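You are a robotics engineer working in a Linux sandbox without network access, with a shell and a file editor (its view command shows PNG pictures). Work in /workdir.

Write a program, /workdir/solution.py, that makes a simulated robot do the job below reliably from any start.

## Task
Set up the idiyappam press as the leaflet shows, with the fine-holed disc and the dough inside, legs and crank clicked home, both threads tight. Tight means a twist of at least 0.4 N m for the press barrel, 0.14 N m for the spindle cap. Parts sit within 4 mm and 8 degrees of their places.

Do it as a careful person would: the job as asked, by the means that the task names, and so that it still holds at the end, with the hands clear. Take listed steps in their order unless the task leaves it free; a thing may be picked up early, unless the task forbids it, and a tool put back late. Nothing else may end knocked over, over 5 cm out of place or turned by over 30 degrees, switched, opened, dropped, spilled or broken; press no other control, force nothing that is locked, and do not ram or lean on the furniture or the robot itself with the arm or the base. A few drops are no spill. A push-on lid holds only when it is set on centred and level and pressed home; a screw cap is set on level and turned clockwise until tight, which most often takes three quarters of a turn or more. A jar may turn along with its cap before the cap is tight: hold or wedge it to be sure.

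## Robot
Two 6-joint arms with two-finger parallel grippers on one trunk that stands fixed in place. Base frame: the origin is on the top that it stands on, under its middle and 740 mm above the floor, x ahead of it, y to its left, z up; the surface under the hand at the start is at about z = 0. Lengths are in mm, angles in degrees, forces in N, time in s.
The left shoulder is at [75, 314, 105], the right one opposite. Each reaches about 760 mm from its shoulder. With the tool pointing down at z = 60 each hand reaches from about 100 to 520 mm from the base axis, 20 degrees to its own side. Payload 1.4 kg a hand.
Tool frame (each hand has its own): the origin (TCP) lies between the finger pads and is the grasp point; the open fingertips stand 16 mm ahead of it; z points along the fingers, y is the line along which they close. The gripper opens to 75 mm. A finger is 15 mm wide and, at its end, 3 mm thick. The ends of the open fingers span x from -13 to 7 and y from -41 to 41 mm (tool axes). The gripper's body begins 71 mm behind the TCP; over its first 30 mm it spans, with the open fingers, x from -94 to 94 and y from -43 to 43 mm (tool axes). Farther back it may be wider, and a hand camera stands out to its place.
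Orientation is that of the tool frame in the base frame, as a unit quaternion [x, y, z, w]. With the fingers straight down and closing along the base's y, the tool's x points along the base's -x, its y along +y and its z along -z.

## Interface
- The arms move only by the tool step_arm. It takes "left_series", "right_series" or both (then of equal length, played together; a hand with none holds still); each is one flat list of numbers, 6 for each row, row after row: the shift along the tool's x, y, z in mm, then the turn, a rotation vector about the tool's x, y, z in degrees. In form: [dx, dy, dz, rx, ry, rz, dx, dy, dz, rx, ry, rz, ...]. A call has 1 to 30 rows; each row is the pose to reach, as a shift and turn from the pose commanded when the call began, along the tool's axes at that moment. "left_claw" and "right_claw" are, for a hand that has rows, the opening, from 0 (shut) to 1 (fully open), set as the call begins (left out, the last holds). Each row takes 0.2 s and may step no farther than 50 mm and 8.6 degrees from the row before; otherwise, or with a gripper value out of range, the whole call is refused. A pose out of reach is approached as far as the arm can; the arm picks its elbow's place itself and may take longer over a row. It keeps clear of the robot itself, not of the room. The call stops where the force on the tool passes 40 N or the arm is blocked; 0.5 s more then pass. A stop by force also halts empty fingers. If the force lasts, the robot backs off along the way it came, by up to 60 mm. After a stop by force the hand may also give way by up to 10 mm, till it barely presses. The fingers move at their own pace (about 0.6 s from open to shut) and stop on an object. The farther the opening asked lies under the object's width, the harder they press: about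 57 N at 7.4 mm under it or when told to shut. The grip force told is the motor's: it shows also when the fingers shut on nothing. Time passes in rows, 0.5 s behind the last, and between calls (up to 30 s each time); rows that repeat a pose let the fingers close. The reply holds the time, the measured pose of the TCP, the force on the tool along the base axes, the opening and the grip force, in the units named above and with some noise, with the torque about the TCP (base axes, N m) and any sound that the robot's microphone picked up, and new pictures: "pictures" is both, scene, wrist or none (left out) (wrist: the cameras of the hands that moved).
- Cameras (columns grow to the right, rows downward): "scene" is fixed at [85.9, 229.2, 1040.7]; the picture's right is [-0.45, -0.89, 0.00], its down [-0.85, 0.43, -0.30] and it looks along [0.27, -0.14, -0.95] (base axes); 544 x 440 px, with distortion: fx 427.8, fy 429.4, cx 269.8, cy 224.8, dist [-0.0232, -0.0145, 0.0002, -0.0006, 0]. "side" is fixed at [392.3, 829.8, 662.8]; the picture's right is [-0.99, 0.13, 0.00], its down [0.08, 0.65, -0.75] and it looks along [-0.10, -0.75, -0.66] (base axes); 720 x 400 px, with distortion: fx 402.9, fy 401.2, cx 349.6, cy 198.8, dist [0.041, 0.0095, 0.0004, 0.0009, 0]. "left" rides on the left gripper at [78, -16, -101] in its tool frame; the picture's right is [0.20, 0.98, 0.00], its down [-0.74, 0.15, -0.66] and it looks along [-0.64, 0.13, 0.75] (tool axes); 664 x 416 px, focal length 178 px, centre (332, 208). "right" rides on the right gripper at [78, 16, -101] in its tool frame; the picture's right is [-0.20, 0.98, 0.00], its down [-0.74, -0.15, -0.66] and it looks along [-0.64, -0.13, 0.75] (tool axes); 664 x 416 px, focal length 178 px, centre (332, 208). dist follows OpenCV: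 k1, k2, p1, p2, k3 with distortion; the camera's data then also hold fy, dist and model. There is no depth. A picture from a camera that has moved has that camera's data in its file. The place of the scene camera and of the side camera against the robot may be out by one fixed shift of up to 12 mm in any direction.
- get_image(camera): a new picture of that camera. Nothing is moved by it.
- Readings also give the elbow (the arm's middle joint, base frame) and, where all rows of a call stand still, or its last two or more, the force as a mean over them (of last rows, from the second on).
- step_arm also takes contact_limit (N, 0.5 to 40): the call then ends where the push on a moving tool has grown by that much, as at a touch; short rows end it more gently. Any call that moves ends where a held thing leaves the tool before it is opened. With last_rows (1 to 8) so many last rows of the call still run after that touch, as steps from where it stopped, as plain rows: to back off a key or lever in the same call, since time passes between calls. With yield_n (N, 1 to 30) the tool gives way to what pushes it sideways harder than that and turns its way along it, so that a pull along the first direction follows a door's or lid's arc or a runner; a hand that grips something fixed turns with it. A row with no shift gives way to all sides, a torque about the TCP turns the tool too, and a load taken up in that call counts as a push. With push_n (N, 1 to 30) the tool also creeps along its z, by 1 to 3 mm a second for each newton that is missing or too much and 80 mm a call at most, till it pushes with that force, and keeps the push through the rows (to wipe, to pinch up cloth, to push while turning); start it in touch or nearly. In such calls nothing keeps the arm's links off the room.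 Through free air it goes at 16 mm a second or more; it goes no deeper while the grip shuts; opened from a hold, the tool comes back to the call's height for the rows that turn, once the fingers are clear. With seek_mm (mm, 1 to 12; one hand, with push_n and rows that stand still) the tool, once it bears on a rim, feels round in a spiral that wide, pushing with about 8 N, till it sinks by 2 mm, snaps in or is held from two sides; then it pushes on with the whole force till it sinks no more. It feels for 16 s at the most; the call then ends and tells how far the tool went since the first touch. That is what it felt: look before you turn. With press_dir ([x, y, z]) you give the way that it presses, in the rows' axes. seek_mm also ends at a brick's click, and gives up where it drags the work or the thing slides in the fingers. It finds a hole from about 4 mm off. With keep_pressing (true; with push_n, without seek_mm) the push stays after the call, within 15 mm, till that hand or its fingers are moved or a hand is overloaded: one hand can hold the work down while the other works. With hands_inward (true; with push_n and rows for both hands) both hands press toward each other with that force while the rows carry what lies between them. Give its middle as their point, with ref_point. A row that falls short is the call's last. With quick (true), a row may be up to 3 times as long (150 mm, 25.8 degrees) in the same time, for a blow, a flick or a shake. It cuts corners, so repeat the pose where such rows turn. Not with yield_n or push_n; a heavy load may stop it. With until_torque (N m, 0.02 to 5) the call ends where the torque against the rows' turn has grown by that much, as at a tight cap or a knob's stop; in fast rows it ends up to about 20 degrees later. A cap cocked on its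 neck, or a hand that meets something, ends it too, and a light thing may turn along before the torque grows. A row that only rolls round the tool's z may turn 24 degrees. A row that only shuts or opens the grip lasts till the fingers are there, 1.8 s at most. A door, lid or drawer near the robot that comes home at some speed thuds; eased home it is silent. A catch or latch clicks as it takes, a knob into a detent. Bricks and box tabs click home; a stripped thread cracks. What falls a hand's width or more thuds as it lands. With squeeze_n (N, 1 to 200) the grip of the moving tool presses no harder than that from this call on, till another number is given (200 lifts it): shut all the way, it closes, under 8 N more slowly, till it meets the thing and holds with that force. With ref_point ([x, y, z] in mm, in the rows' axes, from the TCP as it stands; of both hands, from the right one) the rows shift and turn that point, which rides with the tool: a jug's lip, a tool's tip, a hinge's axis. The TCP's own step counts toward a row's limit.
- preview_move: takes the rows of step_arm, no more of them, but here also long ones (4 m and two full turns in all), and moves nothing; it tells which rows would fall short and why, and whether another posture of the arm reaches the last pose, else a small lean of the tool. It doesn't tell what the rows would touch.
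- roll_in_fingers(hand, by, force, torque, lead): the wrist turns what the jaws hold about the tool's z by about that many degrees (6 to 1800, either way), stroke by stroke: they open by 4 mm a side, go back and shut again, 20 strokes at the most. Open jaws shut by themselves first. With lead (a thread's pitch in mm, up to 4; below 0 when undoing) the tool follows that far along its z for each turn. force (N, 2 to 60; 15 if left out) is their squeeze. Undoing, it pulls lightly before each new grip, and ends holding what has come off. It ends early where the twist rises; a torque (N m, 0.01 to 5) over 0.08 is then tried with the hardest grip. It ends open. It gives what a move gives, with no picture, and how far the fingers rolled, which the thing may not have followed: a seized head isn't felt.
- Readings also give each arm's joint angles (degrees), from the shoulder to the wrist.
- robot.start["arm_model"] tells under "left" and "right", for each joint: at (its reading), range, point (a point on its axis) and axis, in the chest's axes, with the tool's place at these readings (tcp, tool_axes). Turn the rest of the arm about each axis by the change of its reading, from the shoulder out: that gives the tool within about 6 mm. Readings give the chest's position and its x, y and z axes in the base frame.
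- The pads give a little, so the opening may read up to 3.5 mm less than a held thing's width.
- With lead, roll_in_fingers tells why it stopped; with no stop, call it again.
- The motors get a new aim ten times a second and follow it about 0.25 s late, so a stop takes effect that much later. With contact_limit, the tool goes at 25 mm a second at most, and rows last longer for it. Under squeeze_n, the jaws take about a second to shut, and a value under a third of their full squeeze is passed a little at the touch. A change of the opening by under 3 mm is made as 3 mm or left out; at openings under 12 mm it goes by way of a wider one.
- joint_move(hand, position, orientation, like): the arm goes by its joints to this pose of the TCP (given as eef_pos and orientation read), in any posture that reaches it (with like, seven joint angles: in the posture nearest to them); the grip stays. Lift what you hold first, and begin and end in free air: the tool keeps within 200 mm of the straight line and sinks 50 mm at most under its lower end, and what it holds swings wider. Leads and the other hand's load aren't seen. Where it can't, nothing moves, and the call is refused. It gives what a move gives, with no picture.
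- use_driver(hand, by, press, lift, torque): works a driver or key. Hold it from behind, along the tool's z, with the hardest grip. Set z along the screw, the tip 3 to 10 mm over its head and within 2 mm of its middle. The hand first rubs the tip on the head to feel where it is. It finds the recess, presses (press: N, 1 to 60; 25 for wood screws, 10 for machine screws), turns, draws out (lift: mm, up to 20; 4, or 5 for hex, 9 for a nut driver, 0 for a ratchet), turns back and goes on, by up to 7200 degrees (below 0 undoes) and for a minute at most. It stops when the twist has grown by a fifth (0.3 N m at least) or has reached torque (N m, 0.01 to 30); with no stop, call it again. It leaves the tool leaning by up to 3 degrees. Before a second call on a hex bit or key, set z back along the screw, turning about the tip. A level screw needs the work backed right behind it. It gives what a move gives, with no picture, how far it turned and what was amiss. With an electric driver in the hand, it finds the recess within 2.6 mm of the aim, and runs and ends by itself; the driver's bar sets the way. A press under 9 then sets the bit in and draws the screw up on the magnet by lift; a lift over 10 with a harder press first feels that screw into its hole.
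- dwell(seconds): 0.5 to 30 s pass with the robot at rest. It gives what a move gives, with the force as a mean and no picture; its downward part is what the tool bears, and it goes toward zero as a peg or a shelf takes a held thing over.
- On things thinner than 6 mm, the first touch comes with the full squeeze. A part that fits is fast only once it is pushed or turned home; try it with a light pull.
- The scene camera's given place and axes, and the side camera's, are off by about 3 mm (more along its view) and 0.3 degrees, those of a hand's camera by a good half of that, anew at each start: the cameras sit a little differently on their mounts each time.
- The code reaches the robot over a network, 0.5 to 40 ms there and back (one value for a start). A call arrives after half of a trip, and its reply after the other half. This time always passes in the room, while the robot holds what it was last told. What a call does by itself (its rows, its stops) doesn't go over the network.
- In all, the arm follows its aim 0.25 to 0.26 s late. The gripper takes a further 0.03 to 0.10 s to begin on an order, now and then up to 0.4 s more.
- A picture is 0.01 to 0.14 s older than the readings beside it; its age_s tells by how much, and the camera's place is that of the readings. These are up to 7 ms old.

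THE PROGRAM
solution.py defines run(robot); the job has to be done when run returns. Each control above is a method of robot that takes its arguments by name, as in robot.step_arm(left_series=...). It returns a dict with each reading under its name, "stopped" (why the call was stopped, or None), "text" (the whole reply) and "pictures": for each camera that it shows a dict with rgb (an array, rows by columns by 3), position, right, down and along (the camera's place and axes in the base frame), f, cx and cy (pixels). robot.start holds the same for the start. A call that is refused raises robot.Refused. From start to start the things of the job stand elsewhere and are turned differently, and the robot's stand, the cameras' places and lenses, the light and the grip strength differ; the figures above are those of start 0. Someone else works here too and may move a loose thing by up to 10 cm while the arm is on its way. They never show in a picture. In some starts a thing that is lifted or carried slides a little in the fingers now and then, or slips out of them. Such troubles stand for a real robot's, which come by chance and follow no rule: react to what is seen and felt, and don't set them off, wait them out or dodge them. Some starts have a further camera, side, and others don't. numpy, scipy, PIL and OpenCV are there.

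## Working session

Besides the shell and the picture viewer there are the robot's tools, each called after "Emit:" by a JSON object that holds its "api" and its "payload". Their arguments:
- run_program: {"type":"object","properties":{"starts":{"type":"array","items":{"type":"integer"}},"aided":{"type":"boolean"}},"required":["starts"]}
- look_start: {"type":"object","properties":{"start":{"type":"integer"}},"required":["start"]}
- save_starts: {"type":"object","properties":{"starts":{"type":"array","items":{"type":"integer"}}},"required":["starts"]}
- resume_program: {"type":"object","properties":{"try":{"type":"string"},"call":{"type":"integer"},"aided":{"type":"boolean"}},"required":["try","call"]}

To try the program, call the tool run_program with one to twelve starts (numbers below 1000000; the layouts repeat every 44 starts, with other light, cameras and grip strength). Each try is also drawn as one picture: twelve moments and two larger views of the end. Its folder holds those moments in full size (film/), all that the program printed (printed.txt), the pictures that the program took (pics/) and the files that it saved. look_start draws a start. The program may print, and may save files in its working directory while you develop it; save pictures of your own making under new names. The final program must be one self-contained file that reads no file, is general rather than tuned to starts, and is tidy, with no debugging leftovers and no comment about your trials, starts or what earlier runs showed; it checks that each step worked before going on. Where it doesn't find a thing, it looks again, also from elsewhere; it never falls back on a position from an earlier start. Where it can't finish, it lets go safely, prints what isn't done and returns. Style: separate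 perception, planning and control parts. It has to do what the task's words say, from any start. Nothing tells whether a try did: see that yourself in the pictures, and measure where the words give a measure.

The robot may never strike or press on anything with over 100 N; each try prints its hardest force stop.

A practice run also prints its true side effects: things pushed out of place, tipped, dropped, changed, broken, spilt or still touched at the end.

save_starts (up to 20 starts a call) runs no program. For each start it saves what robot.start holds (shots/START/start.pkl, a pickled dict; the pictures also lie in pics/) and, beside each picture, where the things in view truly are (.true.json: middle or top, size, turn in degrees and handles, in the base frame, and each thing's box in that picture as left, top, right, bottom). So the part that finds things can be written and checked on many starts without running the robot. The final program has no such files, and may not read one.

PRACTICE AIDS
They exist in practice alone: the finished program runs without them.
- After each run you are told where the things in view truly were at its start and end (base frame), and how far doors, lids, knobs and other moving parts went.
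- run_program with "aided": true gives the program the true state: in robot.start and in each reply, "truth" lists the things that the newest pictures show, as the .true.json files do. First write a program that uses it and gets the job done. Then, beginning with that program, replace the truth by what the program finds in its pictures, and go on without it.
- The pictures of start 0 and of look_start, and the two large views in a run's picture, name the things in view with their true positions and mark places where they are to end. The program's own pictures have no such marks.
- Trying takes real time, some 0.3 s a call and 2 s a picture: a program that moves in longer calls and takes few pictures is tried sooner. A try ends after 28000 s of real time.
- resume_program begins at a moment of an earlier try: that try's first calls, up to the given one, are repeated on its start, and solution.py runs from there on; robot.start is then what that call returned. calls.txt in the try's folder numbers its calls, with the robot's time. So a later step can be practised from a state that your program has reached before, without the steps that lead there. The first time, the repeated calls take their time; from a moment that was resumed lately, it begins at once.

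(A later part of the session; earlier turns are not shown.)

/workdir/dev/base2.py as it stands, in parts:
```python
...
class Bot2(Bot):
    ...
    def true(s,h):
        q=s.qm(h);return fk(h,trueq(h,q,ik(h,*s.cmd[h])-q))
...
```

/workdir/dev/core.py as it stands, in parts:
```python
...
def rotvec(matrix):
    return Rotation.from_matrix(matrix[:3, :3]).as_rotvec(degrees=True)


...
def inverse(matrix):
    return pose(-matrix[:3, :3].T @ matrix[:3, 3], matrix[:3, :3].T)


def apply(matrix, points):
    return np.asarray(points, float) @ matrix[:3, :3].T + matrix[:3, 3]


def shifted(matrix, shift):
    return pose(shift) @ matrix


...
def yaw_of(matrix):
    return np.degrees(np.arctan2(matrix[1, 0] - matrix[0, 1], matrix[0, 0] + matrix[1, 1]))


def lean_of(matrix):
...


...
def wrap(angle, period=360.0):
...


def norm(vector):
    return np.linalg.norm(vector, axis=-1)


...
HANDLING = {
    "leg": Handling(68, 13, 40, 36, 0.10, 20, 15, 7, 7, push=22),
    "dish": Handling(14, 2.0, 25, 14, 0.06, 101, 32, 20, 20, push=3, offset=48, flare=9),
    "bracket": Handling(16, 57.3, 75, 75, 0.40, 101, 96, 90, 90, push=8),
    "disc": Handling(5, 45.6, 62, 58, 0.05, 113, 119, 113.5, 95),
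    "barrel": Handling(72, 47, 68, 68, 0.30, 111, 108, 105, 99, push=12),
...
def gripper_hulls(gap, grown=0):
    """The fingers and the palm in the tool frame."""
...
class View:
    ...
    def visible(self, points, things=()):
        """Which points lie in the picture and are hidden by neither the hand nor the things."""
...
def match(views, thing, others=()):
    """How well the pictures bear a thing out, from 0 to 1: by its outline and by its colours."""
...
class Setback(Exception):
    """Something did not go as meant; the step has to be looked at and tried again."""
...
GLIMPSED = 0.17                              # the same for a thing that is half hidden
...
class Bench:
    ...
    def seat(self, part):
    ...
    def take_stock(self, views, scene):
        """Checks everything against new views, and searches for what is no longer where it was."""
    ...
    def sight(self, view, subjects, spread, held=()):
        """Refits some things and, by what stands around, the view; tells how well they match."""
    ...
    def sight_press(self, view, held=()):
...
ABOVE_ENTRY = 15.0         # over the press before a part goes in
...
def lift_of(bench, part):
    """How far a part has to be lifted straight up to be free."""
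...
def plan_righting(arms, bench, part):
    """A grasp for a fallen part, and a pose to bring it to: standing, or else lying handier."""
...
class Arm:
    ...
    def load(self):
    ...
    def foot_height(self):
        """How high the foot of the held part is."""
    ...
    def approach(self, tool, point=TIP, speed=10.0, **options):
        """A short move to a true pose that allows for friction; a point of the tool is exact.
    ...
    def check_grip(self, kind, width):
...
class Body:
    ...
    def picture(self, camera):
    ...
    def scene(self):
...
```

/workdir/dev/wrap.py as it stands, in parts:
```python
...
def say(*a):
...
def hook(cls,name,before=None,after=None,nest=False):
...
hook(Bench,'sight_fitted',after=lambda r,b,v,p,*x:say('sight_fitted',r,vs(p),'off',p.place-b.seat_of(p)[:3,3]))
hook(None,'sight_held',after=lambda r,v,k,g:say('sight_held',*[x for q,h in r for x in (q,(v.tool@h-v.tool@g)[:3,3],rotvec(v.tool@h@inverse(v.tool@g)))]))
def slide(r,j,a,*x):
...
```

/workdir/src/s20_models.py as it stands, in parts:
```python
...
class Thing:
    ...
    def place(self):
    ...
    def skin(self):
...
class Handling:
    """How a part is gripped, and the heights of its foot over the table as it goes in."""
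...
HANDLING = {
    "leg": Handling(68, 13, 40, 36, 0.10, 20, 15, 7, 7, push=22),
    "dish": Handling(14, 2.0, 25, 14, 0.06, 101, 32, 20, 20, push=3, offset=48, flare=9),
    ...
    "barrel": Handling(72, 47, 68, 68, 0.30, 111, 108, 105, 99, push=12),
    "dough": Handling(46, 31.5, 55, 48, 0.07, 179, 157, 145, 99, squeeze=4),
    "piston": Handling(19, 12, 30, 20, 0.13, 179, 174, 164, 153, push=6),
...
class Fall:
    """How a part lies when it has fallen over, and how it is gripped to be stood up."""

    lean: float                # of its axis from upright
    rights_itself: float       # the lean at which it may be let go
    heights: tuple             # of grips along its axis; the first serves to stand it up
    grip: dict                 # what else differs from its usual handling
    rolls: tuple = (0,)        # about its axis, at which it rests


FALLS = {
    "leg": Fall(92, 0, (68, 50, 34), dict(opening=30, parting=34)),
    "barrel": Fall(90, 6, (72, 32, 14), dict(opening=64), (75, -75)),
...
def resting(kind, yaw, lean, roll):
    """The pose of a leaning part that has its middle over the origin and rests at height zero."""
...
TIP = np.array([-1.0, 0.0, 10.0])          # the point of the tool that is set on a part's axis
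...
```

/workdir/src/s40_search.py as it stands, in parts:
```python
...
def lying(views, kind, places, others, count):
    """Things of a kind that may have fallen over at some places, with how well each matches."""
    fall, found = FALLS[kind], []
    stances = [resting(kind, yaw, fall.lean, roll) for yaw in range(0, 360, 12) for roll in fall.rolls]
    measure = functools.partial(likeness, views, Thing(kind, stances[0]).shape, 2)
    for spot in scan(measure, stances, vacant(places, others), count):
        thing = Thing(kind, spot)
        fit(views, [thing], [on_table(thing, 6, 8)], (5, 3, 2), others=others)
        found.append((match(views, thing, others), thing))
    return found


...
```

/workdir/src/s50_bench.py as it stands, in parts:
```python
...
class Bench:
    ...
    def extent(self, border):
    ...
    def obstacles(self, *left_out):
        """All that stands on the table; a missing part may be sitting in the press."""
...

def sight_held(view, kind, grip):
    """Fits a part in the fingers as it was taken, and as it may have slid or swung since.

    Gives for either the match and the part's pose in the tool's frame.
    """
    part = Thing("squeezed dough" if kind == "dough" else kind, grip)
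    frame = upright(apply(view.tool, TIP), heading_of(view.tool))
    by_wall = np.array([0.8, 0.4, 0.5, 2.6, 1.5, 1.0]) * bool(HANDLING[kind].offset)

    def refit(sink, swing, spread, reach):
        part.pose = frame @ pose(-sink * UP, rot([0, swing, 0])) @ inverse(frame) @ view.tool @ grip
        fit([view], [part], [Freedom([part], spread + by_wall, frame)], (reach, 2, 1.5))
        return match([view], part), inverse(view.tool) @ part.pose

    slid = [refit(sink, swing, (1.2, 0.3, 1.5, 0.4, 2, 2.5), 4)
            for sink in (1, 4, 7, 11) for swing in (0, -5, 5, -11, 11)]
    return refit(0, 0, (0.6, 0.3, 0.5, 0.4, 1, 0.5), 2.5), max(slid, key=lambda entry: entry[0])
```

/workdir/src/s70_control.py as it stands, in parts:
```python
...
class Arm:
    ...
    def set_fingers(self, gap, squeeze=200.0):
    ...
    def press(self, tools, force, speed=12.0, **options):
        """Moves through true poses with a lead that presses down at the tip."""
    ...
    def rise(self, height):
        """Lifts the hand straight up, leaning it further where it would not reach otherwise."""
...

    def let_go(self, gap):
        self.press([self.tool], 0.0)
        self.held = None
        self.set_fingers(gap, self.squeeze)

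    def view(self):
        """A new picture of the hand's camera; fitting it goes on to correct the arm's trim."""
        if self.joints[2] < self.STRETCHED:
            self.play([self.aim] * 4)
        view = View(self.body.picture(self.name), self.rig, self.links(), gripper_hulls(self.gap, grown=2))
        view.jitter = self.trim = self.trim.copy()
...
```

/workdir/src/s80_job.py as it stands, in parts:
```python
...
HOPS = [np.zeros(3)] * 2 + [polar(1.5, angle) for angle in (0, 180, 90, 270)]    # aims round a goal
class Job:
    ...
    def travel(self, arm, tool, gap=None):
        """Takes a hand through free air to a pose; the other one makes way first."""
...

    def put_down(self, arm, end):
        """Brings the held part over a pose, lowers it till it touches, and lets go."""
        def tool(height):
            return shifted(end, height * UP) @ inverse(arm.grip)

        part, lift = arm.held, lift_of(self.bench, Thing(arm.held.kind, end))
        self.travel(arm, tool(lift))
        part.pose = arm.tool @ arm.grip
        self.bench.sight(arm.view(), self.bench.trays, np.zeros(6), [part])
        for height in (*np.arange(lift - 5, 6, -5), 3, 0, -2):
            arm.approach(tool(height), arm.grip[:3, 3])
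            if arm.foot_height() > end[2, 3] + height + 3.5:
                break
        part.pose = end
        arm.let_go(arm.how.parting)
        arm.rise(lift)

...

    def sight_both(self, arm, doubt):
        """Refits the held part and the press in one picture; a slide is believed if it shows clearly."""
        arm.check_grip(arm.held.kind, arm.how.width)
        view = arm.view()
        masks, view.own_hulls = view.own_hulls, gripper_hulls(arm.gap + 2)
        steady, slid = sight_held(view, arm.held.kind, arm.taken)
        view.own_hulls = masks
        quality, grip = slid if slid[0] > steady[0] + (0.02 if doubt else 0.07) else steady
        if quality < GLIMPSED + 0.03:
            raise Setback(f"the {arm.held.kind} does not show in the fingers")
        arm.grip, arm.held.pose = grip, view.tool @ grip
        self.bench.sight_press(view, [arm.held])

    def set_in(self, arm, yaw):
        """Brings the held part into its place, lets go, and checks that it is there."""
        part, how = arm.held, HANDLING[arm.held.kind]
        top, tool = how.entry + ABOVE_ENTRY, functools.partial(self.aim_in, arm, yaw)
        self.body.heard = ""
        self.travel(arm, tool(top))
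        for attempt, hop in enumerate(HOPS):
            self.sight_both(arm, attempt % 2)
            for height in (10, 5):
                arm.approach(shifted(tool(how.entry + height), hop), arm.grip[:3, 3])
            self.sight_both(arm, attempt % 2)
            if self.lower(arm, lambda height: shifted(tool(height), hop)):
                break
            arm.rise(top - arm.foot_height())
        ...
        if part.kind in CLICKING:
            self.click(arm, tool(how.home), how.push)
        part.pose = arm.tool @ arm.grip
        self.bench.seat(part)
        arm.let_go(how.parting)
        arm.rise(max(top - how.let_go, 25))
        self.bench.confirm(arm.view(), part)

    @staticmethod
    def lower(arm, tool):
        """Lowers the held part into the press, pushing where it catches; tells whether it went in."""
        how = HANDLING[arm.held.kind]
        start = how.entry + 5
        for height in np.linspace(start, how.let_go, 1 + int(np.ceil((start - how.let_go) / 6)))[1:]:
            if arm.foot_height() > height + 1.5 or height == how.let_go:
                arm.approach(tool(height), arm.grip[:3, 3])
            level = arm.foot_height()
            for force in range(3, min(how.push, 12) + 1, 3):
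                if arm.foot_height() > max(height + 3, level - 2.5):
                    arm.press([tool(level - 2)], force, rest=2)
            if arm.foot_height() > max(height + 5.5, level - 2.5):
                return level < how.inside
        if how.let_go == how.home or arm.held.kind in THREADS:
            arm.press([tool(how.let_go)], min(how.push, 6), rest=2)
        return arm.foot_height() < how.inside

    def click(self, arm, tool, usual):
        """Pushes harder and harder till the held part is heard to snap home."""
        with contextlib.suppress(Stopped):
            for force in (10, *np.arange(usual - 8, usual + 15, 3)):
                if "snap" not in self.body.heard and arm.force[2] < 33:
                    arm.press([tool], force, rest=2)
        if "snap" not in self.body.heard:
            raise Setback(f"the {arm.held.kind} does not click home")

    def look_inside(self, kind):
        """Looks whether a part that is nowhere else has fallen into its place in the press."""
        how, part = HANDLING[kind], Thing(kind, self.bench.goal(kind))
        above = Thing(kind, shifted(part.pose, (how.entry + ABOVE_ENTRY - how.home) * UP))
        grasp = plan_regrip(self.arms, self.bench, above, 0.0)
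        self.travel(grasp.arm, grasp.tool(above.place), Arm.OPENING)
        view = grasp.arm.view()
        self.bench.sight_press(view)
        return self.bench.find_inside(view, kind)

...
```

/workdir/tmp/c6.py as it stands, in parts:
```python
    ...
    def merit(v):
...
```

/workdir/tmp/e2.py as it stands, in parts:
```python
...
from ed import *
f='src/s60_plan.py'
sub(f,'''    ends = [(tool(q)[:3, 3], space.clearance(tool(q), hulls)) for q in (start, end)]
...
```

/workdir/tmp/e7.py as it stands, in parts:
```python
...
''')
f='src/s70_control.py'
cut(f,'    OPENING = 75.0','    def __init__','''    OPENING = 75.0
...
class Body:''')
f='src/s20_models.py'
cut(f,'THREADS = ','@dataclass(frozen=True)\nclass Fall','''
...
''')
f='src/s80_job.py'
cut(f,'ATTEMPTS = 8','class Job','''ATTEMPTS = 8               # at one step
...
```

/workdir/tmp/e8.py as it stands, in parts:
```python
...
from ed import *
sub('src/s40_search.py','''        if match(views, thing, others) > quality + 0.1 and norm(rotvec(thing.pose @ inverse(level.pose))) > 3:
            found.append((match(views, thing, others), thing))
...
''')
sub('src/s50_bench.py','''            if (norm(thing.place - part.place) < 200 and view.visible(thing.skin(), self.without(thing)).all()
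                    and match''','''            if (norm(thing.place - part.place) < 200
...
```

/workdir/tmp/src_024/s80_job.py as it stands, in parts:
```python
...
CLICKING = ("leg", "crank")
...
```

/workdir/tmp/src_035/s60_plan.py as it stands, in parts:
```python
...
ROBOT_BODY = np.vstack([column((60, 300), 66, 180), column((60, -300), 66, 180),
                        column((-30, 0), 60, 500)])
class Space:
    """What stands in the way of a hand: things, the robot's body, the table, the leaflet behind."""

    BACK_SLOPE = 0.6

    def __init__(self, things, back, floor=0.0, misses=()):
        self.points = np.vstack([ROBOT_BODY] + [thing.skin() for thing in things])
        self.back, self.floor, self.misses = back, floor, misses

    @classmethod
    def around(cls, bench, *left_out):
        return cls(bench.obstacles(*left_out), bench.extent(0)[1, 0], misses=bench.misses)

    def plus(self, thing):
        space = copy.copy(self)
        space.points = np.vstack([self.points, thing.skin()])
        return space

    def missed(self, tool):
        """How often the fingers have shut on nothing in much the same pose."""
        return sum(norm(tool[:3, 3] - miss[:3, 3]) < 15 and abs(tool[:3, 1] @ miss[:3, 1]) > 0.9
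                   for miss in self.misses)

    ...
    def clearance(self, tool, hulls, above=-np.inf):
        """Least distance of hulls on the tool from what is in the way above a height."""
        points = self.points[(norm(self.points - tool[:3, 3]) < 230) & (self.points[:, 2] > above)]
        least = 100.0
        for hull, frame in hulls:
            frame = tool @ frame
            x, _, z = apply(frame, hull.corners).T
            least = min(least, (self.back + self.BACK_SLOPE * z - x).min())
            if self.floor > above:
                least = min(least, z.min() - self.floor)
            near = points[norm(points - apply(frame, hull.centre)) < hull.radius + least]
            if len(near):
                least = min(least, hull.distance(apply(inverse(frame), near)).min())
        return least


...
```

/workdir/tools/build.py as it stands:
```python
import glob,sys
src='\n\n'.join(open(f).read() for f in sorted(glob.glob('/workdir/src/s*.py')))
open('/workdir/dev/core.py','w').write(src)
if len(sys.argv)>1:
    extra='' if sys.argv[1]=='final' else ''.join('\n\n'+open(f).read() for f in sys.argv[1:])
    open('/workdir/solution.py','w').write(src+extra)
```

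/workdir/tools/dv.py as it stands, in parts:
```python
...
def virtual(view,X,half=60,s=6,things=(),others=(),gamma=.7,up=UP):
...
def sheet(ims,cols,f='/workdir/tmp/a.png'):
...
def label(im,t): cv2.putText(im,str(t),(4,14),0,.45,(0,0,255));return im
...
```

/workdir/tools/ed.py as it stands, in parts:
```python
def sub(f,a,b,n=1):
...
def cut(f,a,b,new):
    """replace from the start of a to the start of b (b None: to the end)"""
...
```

```bash
cd /workdir; cat > tmp/h6.py <<'E'
import pickle,numpy as np,collections
np.set_printoptions(precision=1,suppress=True,linewidth=200)
D=pickle.load(open('tmp/held_hyp.pkl','rb'))
def choose(H,margin,pen,pa=0):
    s=H[1:,0]-pen*np.linalg.norm(H[1:,1:4],axis=1)-pa*np.linalg.norm(H[1:,4:7],axis=1)
    i=s.argmax()+1
    return i if s[i-1]>H[0,0]+margin else 0
for margin,pen,pa in((.07,0,0),(.02,0,0),(.05,.006,0),(.04,.008,0),(.03,.008,0),(.02,.008,0),(.01,.008,0),(0,.008,0),(.02,.005,.002),(.03,.012,0),(0,.012,0),(0,.008,.004)):
    E=collections.defaultdict(list)
    for d,n,k,H,t in D:
        e=t[:3]-H[choose(H,margin,pen,pa),7:10];E[k].append(e)
    print(margin,pen,pa,' '.join(f"{k}:{(np.linalg.norm(np.array(v)[:,:2],axis=1)>2.5).sum()}/{(abs(np.array(v)[:,2])>3).sum()}/{np.sqrt((np.array(v)**2).sum(1).mean()):.2f}" for k,v in E.items()))
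print({k:len(v) for k,v in E.items()})
E
python tmp/h6.py
```

```text
0.07 0 0 leg:1/2/1.20 dish:2/3/2.43 bracket:0/6/2.15 disc:0/0/1.35 barrel:1/0/1.33 dough:4/0/1.74 piston:1/0/1.41 cap:0/0/1.53 crank:4/2/2.04
0.02 0 0 leg:10/21/2.66 dish:5/4/2.44 bracket:1/5/2.09 disc:1/0/1.66 barrel:3/0/1.49 dough:5/0/1.89 piston:1/0/1.37 cap:0/0/1.48 crank:2/1/1.91
0.05 0.006 0 leg:0/1/1.11 dish:1/3/2.25 bracket:0/6/2.15 disc:0/0/1.34 barrel:1/0/1.33 dough:4/0/1.69 piston:1/0/1.41 cap:0/0/1.54 crank:4/2/2.04
0.04 0.008 0 leg:1/1/1.11 dish:2/3/2.13 bracket:0/6/2.15 disc:0/0/1.34 barrel:1/0/1.33 dough:4/0/1.71 piston:1/0/1.41 cap:0/0/1.51 crank:4/1/1.99
0.03 0.008 0 leg:1/0/1.10 dish:2/3/2.11 bracket:0/6/2.15 disc:0/0/1.40 barrel:1/0/1.36 dough:4/0/1.78 piston:1/0/1.41 cap:0/0/1.50 crank:4/1/2.01
0.02 0.008 0 leg:1/0/1.08 dish:2/3/2.10 bracket:0/6/2.15 disc:0/0/1.42 barrel:2/0/1.45 dough:4/0/1.81 piston:1/0/1.40 cap:0/0/1.50 crank:3/0/1.91
0.01 0.008 0 leg:1/0/1.04 dish:2/3/2.08 bracket:1/5/2.08 disc:0/0/1.54 barrel:4/0/1.52 dough:4/0/1.82 piston:1/0/1.39 cap:0/0/1.48 crank:4/0/1.92
0 0.008 0 leg:1/0/1.09 dish:4/4/2.11 bracket:1/5/2.07 disc:0/0/1.68 barrel:5/0/1.64 dough:5/0/1.91 piston:1/0/1.38 cap:0/0/1.43 crank:4/0/1.93
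0.02 0.005 0.002 leg:1/0/1.05 dish:2/3/2.11 bracket:0/6/2.12 disc:0/0/1.56 barrel:1/0/1.41 dough:4/0/1.78 piston:1/0/1.40 cap:0/0/1.50 crank:3/2/2.02
0.03 0.012 0 leg:1/1/1.11 dish:2/3/2.12 bracket:0/6/2.15 disc:0/0/1.35 barrel:1/0/1.35 dough:2/2/1.67 piston:1/0/1.42 cap:0/0/1.51 crank:4/1/2.00
0 0.012 0 leg:1/0/1.04 dish:2/3/2.07 bracket:0/6/2.12 disc:0/0/1.59 barrel:5/0/1.63 dough:2/2/1.79 piston:1/0/1.39 cap:0/0/1.47 crank:4/0/1.92
0 0.008 0.004 leg:1/0/1.06 dish:4/4/2.11 bracket:0/6/2.09 disc:0/0/1.67 barrel:4/0/1.54 dough:4/1/1.94 piston:1/0/1.37 cap:0/0/1.47 crank:2/2/1.99
{'leg': 324, 'dish': 94, 'bracket': 108, 'disc': 66, 'barrel': 116, 'dough': 68, 'piston': 62, 'cap': 60, 'crank': 60}
```

```bash
cd /workdir; cat tmp/r14.py; grep -nE "SETBACK|TIPPED|NEW|heard|LOOK|left the" runs/036_start322/out.txt | head -20 | cut -c1-200; ls runs/036_start322/*.pkl
```

```text
import sys;sys.path.insert(0,'tmp')
from jb import *
for f in sys.argv[1:]:
    b,V,T,S=load(f);t0=time.time();b.take_stock(V,S)
    print(time.time()-t0,[(x.place,x in b.loose,round(coarseness(V,x,b.things),2)) for x in b.things if x.kind=='disc'])
68:  70  > ['heard: snap']
98:  96  > ['heard: snap']
113: 109  > ['stopped in row 6 (left hand): the held thing left the tool; the commanded pose is now the measured one']
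114: 109  !!! SETBACK stopped in row 6 (left hand): the held thing left the tool; the commanded pose is now the measured one
118: 114  LOOK AGAIN 6
134: 141  NEW board@[332.4 100.4  -0. ] err[ 0.4  6.4 -0. ] yaw0.0 tilt 0.0/0
135: 141  TIPPED press leg [510.0, 436.0, 15.0] 104 [-9.0, 39.0]
140: 143  !!! SETBACK the leg is not to be found
142: 145  LOOK AGAIN 7
160: 177  NEW board@[332.6 100.3  -0. ] err[ 0.6  6.3 -0. ] yaw0.0 tilt 0.0/0
161: 177  TIPPED press leg [510.0, 436.0, 15.0] 104 [-9.0, 39.0]
166: 179  !!! SETBACK the leg is not to be found
168: 181  LOOK AGAIN 8
188: 217  NEW board@[332.6 100.4  -0. ] err[ 0.6  6.4 -0. ] yaw-0.0 tilt 0.0/0
189: 217  TIPPED press leg [510.0, 436.0, 15.0] 104 [-9.0, 39.0]
194: 219  !!! SETBACK the leg is not to be found
196: 221  LOOK AGAIN 5
210: 244  NEW board@[332.6 100.4  -0. ] err[ 0.6  6.4 -0. ] yaw0.0 tilt 0.0/0
211: 244  TIPPED press leg [510.0, 436.0, 15.0] 104 [-9.0, 39.0]
216: 246  !!! SETBACK the leg is not to be found
runs/036_start322/rec.pkl
runs/036_start322/step0.pkl
runs/036_start322/step1.pkl
runs/036_start322/step2.pkl
runs/036_start322/stock141.pkl
runs/036_start322/stock177.pkl
runs/036_start322/stock217.pkl
runs/036_start322/stock244.pkl
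runs/036_start322/stock275.pkl
runs/036_start322/stock311.pkl
runs/036_start322/stock351.pkl
```

```bash
cd /workdir; cat tmp/jb.py; awk '$1>=100 && $1<=114' runs/036_start322/out.txt | cut -c1-200; cat > tmp/h7.py <<'E'
import sys;sys.path.insert(0,'tmp')
from jb import *
import dv
b,V,T,S=load('runs/036_start322/stock141.pkl')
print([(t.kind,t.place,round(yaw_of(t.pose))) for t in b.trays],[(t['name'],t['centre'],t.get('size'),t.get('yaw')) for t in T if 'leg' in t['name'] or 'leaf' in t['name']])
X=np.array([510,442,15.])
V2=sorted([v for v in V if v.visible(X[None]).all()],key=lambda v:norm(v.eye-X))
ims=[dv.label(dv.virtual(v,X,90,2.2),str(v.eye.round())) for v in V2[:5]+[S]]
dv.sheet(ims,3)
E
export OMP_NUM_THREADS=1; python tmp/h7.py
```

```text
import sys;sys.path.insert(0,'/workdir/tools')
from dv import *
import core
class U(pickle.Unpickler):
    def find_class(s,mod,name):
        return getattr(core,name) if hasattr(core,name) and not mod.startswith(('numpy','collections','builtins')) else super().find_class(mod,name)
def load(f): return U(open(f,'rb')).load()
def calls(d):
    f=open(f'/workdir/runs/{d}/rec.pkl','rb');R={}
    while True:
        try: n,name,kw,r=pickle.load(f)
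        except EOFError: return R
        R[n]=(name,kw,r)
def can(r,h):
    sg=1 if h=='right' else -1
    return (np.array(r[h+'_joint angles'])[[0,1,3,4,5,6]]-(0,0,90,0,90,0))*(sg,1,1,1,sg,sg)
 100  sight_press 0.63 board@[332.6 100.5  -0. ] err[ 0.6  6.5 -0. ] yaw-0.1 tilt 0.0/0 | leg@[393.3  87.5   7. ] err[ 0.3  6.5 -0. ] yaw-0.0 tilt 0.0/0 trim [ 2.7  1.2 -1.5  0.2  1.2  0.8]
 100  sight_fitted 0.44 leg@[313.6 159.5   6.7] err[ 0.6  6.5 -0.3] yaw0.0 tilt 0.1/0 off [ 0.   0.  -0.3]
 100  === STEP 2 leg clock 190.3 cpu 58.09
 101  travel left [459.5 430.1 120. ] 18 13 gap 40.0
 102  sight_part 0.61 leg@[459.  430.    6.9] err[ 0.   7.  -0.1] yaw0.0 tilt 0.0/0 trim [-1.3 -0.   0.2 -1.4  0.8  0.4]
 103  approach z 96.93 miss [1.4 1.7 0.8] [-0.1 -0.3 -0.1] F [2.7 0.6 1.2] gap 40.0
 104  approach z 84.93 miss [ 0.5  0.3 -0.3] [-0.1 -0.1 -0.2] F [4.8 1.1 1.3] gap 40.0
 105  sight_part 0.65 leg@[459.1 430.    6.8] err[ 0.1  7.  -0.2] yaw0.0 tilt 0.0/0 trim [ 0.3 -0.4 -0.8 -1.4  0.9  0.1]
 106  approach z 79.82 miss [ 0.   0.8 -0. ] [-0.1 -0.3 -0.1] F [4.3 1.1 1.3] gap 40.0
 107  approach z 74.82 miss [-0.2 -0.9  1. ] [-0.2 -0.  -0.3] F [0.3 0.4 2. ] gap 40.0
 108  fingers 0 -> 13.0
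 109  > ['stopped in row 6 (left hand): the held thing left the tool; the commanded pose is now the measured one']
 109  !!! SETBACK stopped in row 6 (left hand): the held thing left the tool; the commanded pose is now the measured one
 110  press 0.0 hd 17.81 lag 0.0 miss [-0.1  0.   0. ] z 121.35 F [-0.3  0.2 -0.2] M -0.02 gap 0.0
 111  fingers 15.0 -> 15.0
 114  travel left [ 97.3 570.5 239.3] 76 27 gap 15.0
 114  LOOK AGAIN 6
[('tray', array([361.54, 379.78,   0.  ]), 90), ('tray', array([ 318.7 , -204.88,    0.  ]), 84)] [('press leg', [313.0, 153.0, 54.0], [19.0, 19.0, 94.0], -129.0), ('press leg', [510.0, 436.0, 15.0], [19.0, 19.0, 94.0], -73.0), ('press leg', [393.0, 81.0, 54.0], [19.0, 19.0, 94.0], -133.0)]
```

View /workdir/tmp/a.png

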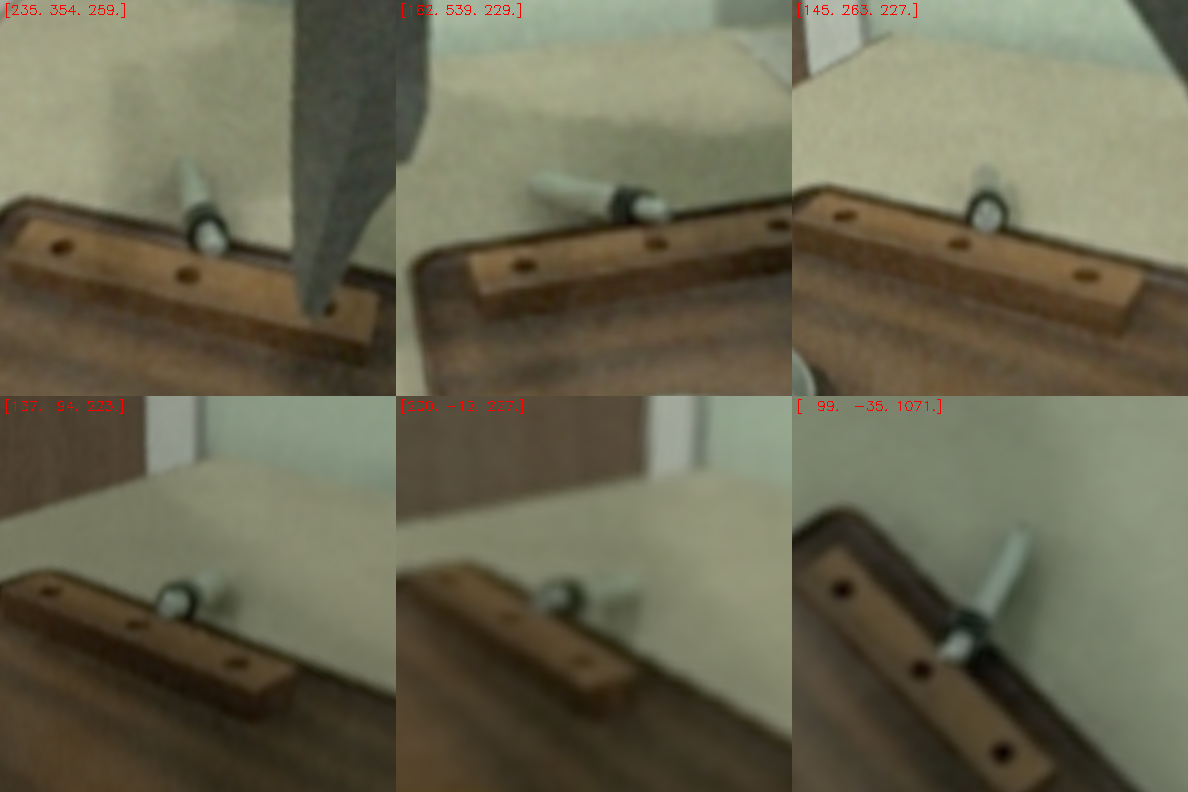

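```bash
cd /workdir; ls shots/3 shots/3/pics; cat > tmp/h8.py <<'E'
import json,glob,numpy as np
names=set()
for s in range(20):
    T={}
    for f in glob.glob(f'shots/{s}/pics/*scene.true.json')+glob.glob(f'shots/{s}/*scene.true.json'):
        J=json.load(open(f));J=J if isinstance(J,list) else J.get('things',J)
        for t in J: T.setdefault(t['name'],[]).append(t);names.add(t['name'])
    lf=[k for k in T if 'leaf' in k]
    print(s,'board',T['round press board'][0]['centre'][:2],'trays',[(t['centre'][:2],t['yaw']) for t in T['dark tray']],'legs x',[t['centre'][0] for t in T.get('press leg',[])],[(t['centre'],t['size'],t['yaw'],t.get('foot_top_z')) for k in lf for t in T[k]])
print(names)
E
python tmp/h8.py | sed 's/\.0//g'
```

```text
shots/3:
pics
start.pkl

shots/3/pics:
000_left.json
000_left.png
000_left.true.json
000_right.json
000_right.png
000_right.true.json
000_scene.json
000_scene.png
000_scene.true.json
000_side.json
000_side.png
000_side.true.json
0 board [360, 74] trays [([340, -199], -98), ([333, 370], -96)] legs x [441, 435, 430] []
1 board [365, 161] trays [([348, 453], -92), ([358, -111], -90)] legs x [449, 448, 446] []
2 board [331, 168] trays [([335, -102], -84), ([343, 447], -85)] legs x [430, 435, 441] []
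3 board [344, -40] trays [([361, 227], -92), ([319, -303], -87)] legs x [462, 460, 459] []
4 board [297, 121] trays [([287, 427], -96), ([286, -149], -93)] legs x [396, 390, 384] [([567, 98, 133], [420, 193, 265], -90, [0, 265])]
5 board [328, -125] trays [([359, -400], -87), ([304, 175], -101)] legs x [419, 409, 399] []
6 board [271, 129] trays [([275, 415], -86), ([292, -148], -81)] legs x [366, 370, 373] []
7 board [357, 170] trays [([351, -106], -94), ([340, 452], -81)] legs x [420, 429, 438] []
8 board [364, 67] trays [([317, 356], -91), ([363, -210], -91)] legs x [417, 416, 415] []
9 board [311, -114] trays [([343, -401], -98), ([337, 158], -93)] legs x [440, 437, 435] []
10 board [323, -145] trays [([330, 165], -92), ([331, -417], -97)] legs x [432, 430, 428] [([603, -166, 133], [420, 193, 265], -91, [0, 265])]
11 board [308, 152] trays [([365, -110], -91), ([342, 442], -99)] legs x [456, 447, 438] []
12 board [319, -146] trays [([328, -409], -93), ([356, 124], -92)] legs x [457, 456, 454] [([616, -152, 133], [420, 193, 265], -91, [0, 265])]
13 board [309, -125] trays [([325, -402], -89), ([354, 131], -90)] legs x [452, 452, 452] []
14 board [332, 94] trays [([318, -210], -96), ([361, 373], -90)] legs x [459, 459, 459] []
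15 board [305, 164] trays [([337, 468], -78), ([336, -112], -97)] legs x [410, 422, 434] [([615, 170, 133], [420, 193, 265], -90, [0, 265])]
16 board [311, -115] trays [([348, -402], -94), ([314, 175], -97)] legs x [424, 417, 411] []
17 board [337, 162] trays [([335, -118], -89), ([339, 428], -85)] legs x [428, 433, 437] []
18 board [354, 161] trays [([357, -117], -91), ([325, 460], -100)] legs x [440, 430, 420] []
19 board [354, 89] trays [([296, 363], -98), ([335, -213], -102)] legs x [407, 400, 392] []
{'rice dough roll', 'spindle cap', 'slotted disc', 'press barrel', 'press crank', 'dark tray', 'fine-holed disc', 'brass piston', 'press leaflet', 'round press board', 'star-holed disc', 'noodle dish', 'press leg', 'three-cornered bracket'}
```

```bash
cd /workdir; cp -r src tmp/src_036; cat tools/ed.py; cat > tmp/e.py <<'E'
import sys;sys.path.insert(0,'tools')
from ed import *
M='src/s20_models.py'
sub(M,'''    rolls: tuple = (0,)        # about its axis, at which it rests
''','''    rolls: tuple = (0,)        # about its axis, at which it rests
    props: tuple = (0,)        # further leans, with one end propped up on something
''')
sub(M,'dict(opening=30, parting=34)),','dict(opening=30, parting=34), props=(0, 12, -12)),')
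sub(M,'"leg": Handling(68, 13, 40, 36, 0.10, 20, 15, 7, 7, push=22)','"leg": Handling(68, 13, 40, 36, 0.10, 20, 15, 7, 7, push=20)')
sub(M,'179, 157, 145, 99, squeeze=4)','179, 160, 149, 99, squeeze=4)')
S='src/s40_search.py'
sub(S,'''    stances = [resting(kind, yaw, fall.lean, roll) for yaw in range(0, 360, 12) for roll in fall.rolls]
''','''    stances = [resting(kind, yaw, fall.lean + prop, roll)
               for yaw, prop, roll in itertools.product(range(0, 360, 12), fall.props, fall.rolls)]
''')
P='src/s60_plan.py'
sub(P,'''    BACK_SLOPE = 0.6

    def __init__(self, things, back, floor=0.0, misses=()):
        self.points = np.vstack([ROBOT_BODY] + [thing.skin() for thing in things])
        self.back, self.floor, self.misses = back, floor, misses

    @classmethod
    def around(cls, bench, *left_out):
        return cls(bench.obstacles(*left_out), bench.extent(0)[1, 0], misses=bench.misses)
''','''    BACK_SLOPE = 0.6

    def __init__(self, things, back, span=(-np.inf, np.inf), floor=0.0, misses=()):
        self.points = np.vstack([ROBOT_BODY] + [thing.skin() for thing in things])
        self.back, self.span, self.floor, self.misses = back, span, floor, misses

    @classmethod
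    def around(cls, bench, *left_out):
        """The leaflet stands behind the trays, and is narrower than their middles are apart."""
        span = sorted(tray.place[1] for tray in bench.trays)
        return cls(bench.obstacles(*left_out), bench.extent(0)[1, 0], span, misses=bench.misses)
''')
sub(P,'''            x, _, z = apply(frame, hull.corners).T
            least = min(least, (self.back + self.BACK_SLOPE * z - x).min())
''','''            x, y, z = apply(frame, hull.corners).T
            beside = max(self.span[0] - y.max(), y.min() - self.span[1])
            least = min(least, max((self.back + self.BACK_SLOPE * z - x).min(), beside))
''')
C='src/s70_control.py'
sub(C,'''    def let_go(self, gap):
        self.press([self.tool], 0.0)
        self.held = None
        self.set_fingers(gap, self.squeeze)
''','''    def let_go(self, gap):
        """Opens the fingers; if they come up against something, they are drawn up out of it first."""
        self.press([self.tool], 0.0)
        self.held = None
        self.set_fingers(gap, self.squeeze)
        if self.gap < min(gap, self.OPENING) - 5:
            self.set_fingers(max(self.gap - 3, 0), self.squeeze)
            self.rise(8)
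            self.set_fingers(gap, self.squeeze)
''')
B='src/s50_bench.py'
cut(B,'def sight_held(view, kind, grip):','''    part = Thing("squeezed dough"''','''def sight_held(view, kind, grip, doubt):
    """Fits a part in the fingers as it was taken, and as it may have slid or swung since.

    A slide must show the more clearly the longer it is, and by a margin unless the grip is in doubt.
    Gives the match and the part's pose in the tool's frame.
    """
''')
sub(B,'''    slid = [refit(sink, swing, (1.2, 0.3, 1.5, 0.4, 2, 2.5), 4)
            for sink in (1, 4, 7, 11) for swing in (0, -5, 5, -11, 11)]
    return refit(0, 0, (0.6, 0.3, 0.5, 0.4, 1, 0.5), 2.5), max(slid, key=lambda entry: entry[0])''','''    def merit(entry):
        return entry[0] - 0.008 * norm(apply(entry[1] @ inverse(grip), TIP) - TIP)

    steady = refit(0, 0, (0.6, 0.3, 0.5, 0.4, 1, 0.5), 2.5)
    slid = max((refit(sink, swing, (1.2, 0.3, 1.5, 0.4, 2, 2.5), 4)
                for sink in (1, 4, 7, 11) for swing in (0, -5, 5, -11, 11)), key=merit)
    return slid if merit(slid) > steady[0] + (0.0 if doubt else 0.03) else steady''')
E
python tmp/e.py; tail -32 src/s50_bench.py
```

```text
def sub(f,a,b,n=1):
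    f='/workdir/'+f
    s=open(f).read();assert s.count(a)>=1,(f,a);open(f,'w').write(s.replace(a,b) if n==0 else s.replace(a,b,n))
def cut(f,a,b,new):
    """replace from the start of a to the start of b (b None: to the end)"""
    f='/workdir/'+f
    s=open(f).read();i=s.index(a);j=len(s) if b is None else s.index(b,i+1);open(f,'w').write(s[:i]+new+s[j:])
            return False
        if kind in CLICKING:
            part.pose = upright(part.place, yaw_of(part.pose))
            self.loose.append(part)
        else:
            self.seat(part)
            self.confirm(view, part)
        return True


def sight_held(view, kind, grip, doubt):
    """Fits a part in the fingers as it was taken, and as it may have slid or swung since.

    A slide must show the more clearly the longer it is, and by a margin unless the grip is in doubt.
    Gives the match and the part's pose in the tool's frame.
    """
    part = Thing("squeezed dough" if kind == "dough" else kind, grip)
    frame = upright(apply(view.tool, TIP), heading_of(view.tool))
    by_wall = np.array([0.8, 0.4, 0.5, 2.6, 1.5, 1.0]) * bool(HANDLING[kind].offset)

    def refit(sink, swing, spread, reach):
        part.pose = frame @ pose(-sink * UP, rot([0, swing, 0])) @ inverse(frame) @ view.tool @ grip
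        fit([view], [part], [Freedom([part], spread + by_wall, frame)], (reach, 2, 1.5))
        return match([view], part), inverse(view.tool) @ part.pose

    def merit(entry):
        return entry[0] - 0.008 * norm(apply(entry[1] @ inverse(grip), TIP) - TIP)

    steady = refit(0, 0, (0.6, 0.3, 0.5, 0.4, 1, 0.5), 2.5)
    slid = max((refit(sink, swing, (1.2, 0.3, 1.5, 0.4, 2, 2.5), 4)
                for sink in (1, 4, 7, 11) for swing in (0, -5, 5, -11, 11)), key=merit)
    return slid if merit(slid) > steady[0] + (0.0 if doubt else 0.03) else steady
```

```bash
cd /workdir; cat > tmp/e.py <<'E'
import sys;sys.path.insert(0,'tools')
from ed import *
J='src/s80_job.py'
sub(J,'''        part, lift = arm.held, lift_of(self.bench, Thing(arm.held.kind, end))
        self.travel(arm, tool(lift))
        part.pose = arm.tool @ arm.grip
        self.bench.sight(arm.view(), self.bench.trays, np.zeros(6), [part])
''','''        part, lift = arm.held, lift_of(self.bench, Thing(arm.held.kind, end))
        self.travel(arm, tool(lift))
        view = arm.view()
        self.sight_grip(arm, view)
        self.bench.sight(view, self.bench.trays, np.zeros(6), [part])
''')
sub(J,'''    def put_down(self, arm, end):''','''    @staticmethod
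    def sight_grip(arm, view, doubt=False):
        """Refits the part in the fingers; tells whether it shows there."""
        masks, view.own_hulls = view.own_hulls, gripper_hulls(arm.gap + 2)
        quality, grip = sight_held(view, arm.held.kind, arm.taken, doubt)
        view.own_hulls = masks
        if shows := quality > GLIMPSED + 0.03:
            arm.grip = grip
        arm.held.pose = view.tool @ arm.grip
        return shows

    def put_down(self, arm, end):''')
cut(J,'''    def sight_both(self, arm, doubt):''','''        part.pose = arm.tool @ arm.grip
        self.bench.seat(part)''','''    def sight_both(self, arm, doubt):
        """Refits the held part and the press in one picture."""
        arm.check_grip(arm.held.kind, arm.how.width)
        view = arm.view()
        if not self.sight_grip(arm, view, doubt):
            raise Setback(f"the {arm.held.kind} does not show in the fingers")
        self.bench.sight_press(view, [arm.held])

    def set_in(self, arm, yaw):
        """Brings the held part into its place, lets go, and checks that it is there."""
        part, how = arm.held, HANDLING[arm.held.kind]
        top, tool = how.entry + ABOVE_ENTRY, functools.partial(self.aim_in, arm, yaw)
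        for attempt, hop in enumerate(HOPS):
            self.travel(arm, tool(top))
            self.body.heard = ""
            self.sight_both(arm, attempt % 2)
            for height in (10, 5):
                arm.approach(shifted(tool(how.entry + height), hop), arm.grip[:3, 3])
            self.sight_both(arm, attempt % 2)
            if self.lower(arm, lambda height: shifted(tool(height), hop)):
                if part.kind not in CLICKING or self.click(arm, tool(how.home), how.push):
                    break
            arm.rise(top - arm.foot_height())
        else:
            raise Setback(f"the {part.kind} does not go in")
''')
cut(J,'''    def click(self, arm, tool, usual):''','''    def look_inside(''','''    def click(self, arm, tool, usual):
        """Pushes harder and harder; tells whether the held part was heard to snap home."""
        with contextlib.suppress(Stopped):
            for force in (10, *np.arange(usual - 6, usual + 7, 3)):
                if "snap" not in self.body.heard and arm.force[2] < 33:
                    arm.press([tool], force, rest=2)
        return "snap" in self.body.heard

''')
W='dev/wrap.py'
sub(W,"hook(None,'sight_held',after=lambda r,v,k,g:say('sight_held',*[x for q,h in r for x in (q,(v.tool@h-v.tool@g)[:3,3],rotvec(v.tool@h@inverse(v.tool@g)))]))","hook(None,'sight_held',after=lambda r,v,k,g,d:say('sight_held',r[0],(v.tool@r[1]-v.tool@g)[:3,3],rotvec(v.tool@r[1]@inverse(v.tool@g))))")
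E
python tmp/e.py; python tools/build.py; cat > tmp/h9.py <<'E'
import sys;sys.path.insert(0,'tmp')
from jb import *
for f in sys.argv[1:]:
    b,V,T,S=load(f);t0=time.time();b.take_stock(V,S)
    print(f,round(time.time()-t0),[(x.kind,apply(x.pose,(0,0,47)),round(lean_of(x.pose)),round(match(V,x,b.things),2)) for x in b.loose if x.kind=='leg'])
    n,j,_=load(f.rsplit('/',1)[0]+'/step2.pkl')
    for x in b.loose:
        if x.fallen:
            try: g,e=plan_righting(j.arms,b,x);print('  plan',g.arm.name,g.how.height,round(g.heading),g.tilt,e.place,round(lean_of(e.pose)))
            except Setback as s: print('  ',s)
E
export OMP_NUM_THREADS=1; python tmp/h9.py runs/036_start322/stock{141,177,217,244}.pkl
```

```text
runs/036_start322/stock141.pkl 40 [('leg', array([509.55, 443.44,  15.37]), 104, 0.44)]
  plan left 68 28 18 [141.4  147.04   9.9 ] 92
runs/036_start322/stock177.pkl 45 [('leg', array([510.02, 443.19,  15.37]), 104, 0.45)]
  plan left 68 28 18 [141.41 146.83   9.9 ] 92
runs/036_start322/stock217.pkl 56 [('leg', array([510.42, 443.05,  15.37]), 104, 0.43)]
  plan left 68 27 18 [141.5  146.82   9.9 ] 92
runs/036_start322/stock244.pkl 26 [('leg', array([509.87, 443.03,  15.37]), 104, 0.43)]
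  plan left 68 27 18 [141.29 146.93   9.9 ] 92
```

```bash
cd /workdir; export OMP_NUM_THREADS=1; python tools/plans.py runs/035_start27[24] | cut -c1-200; python tools/build.py dev/wrap.py; awk 'length>108' src/*.py
```

```text
035_start272 leg l4 leg l4 leg l4 dis l4 bra l4 dis l22 bar l31 (l22) dou l22 pis l28 cap r31 (l22) cra l43 7
035_start274 leg l31 leg l10 leg l31 dis l13 bra r7 dis r4 bar r13 (r19) dou r22 pis r16 cap r13 (r22) cra r31 7
```

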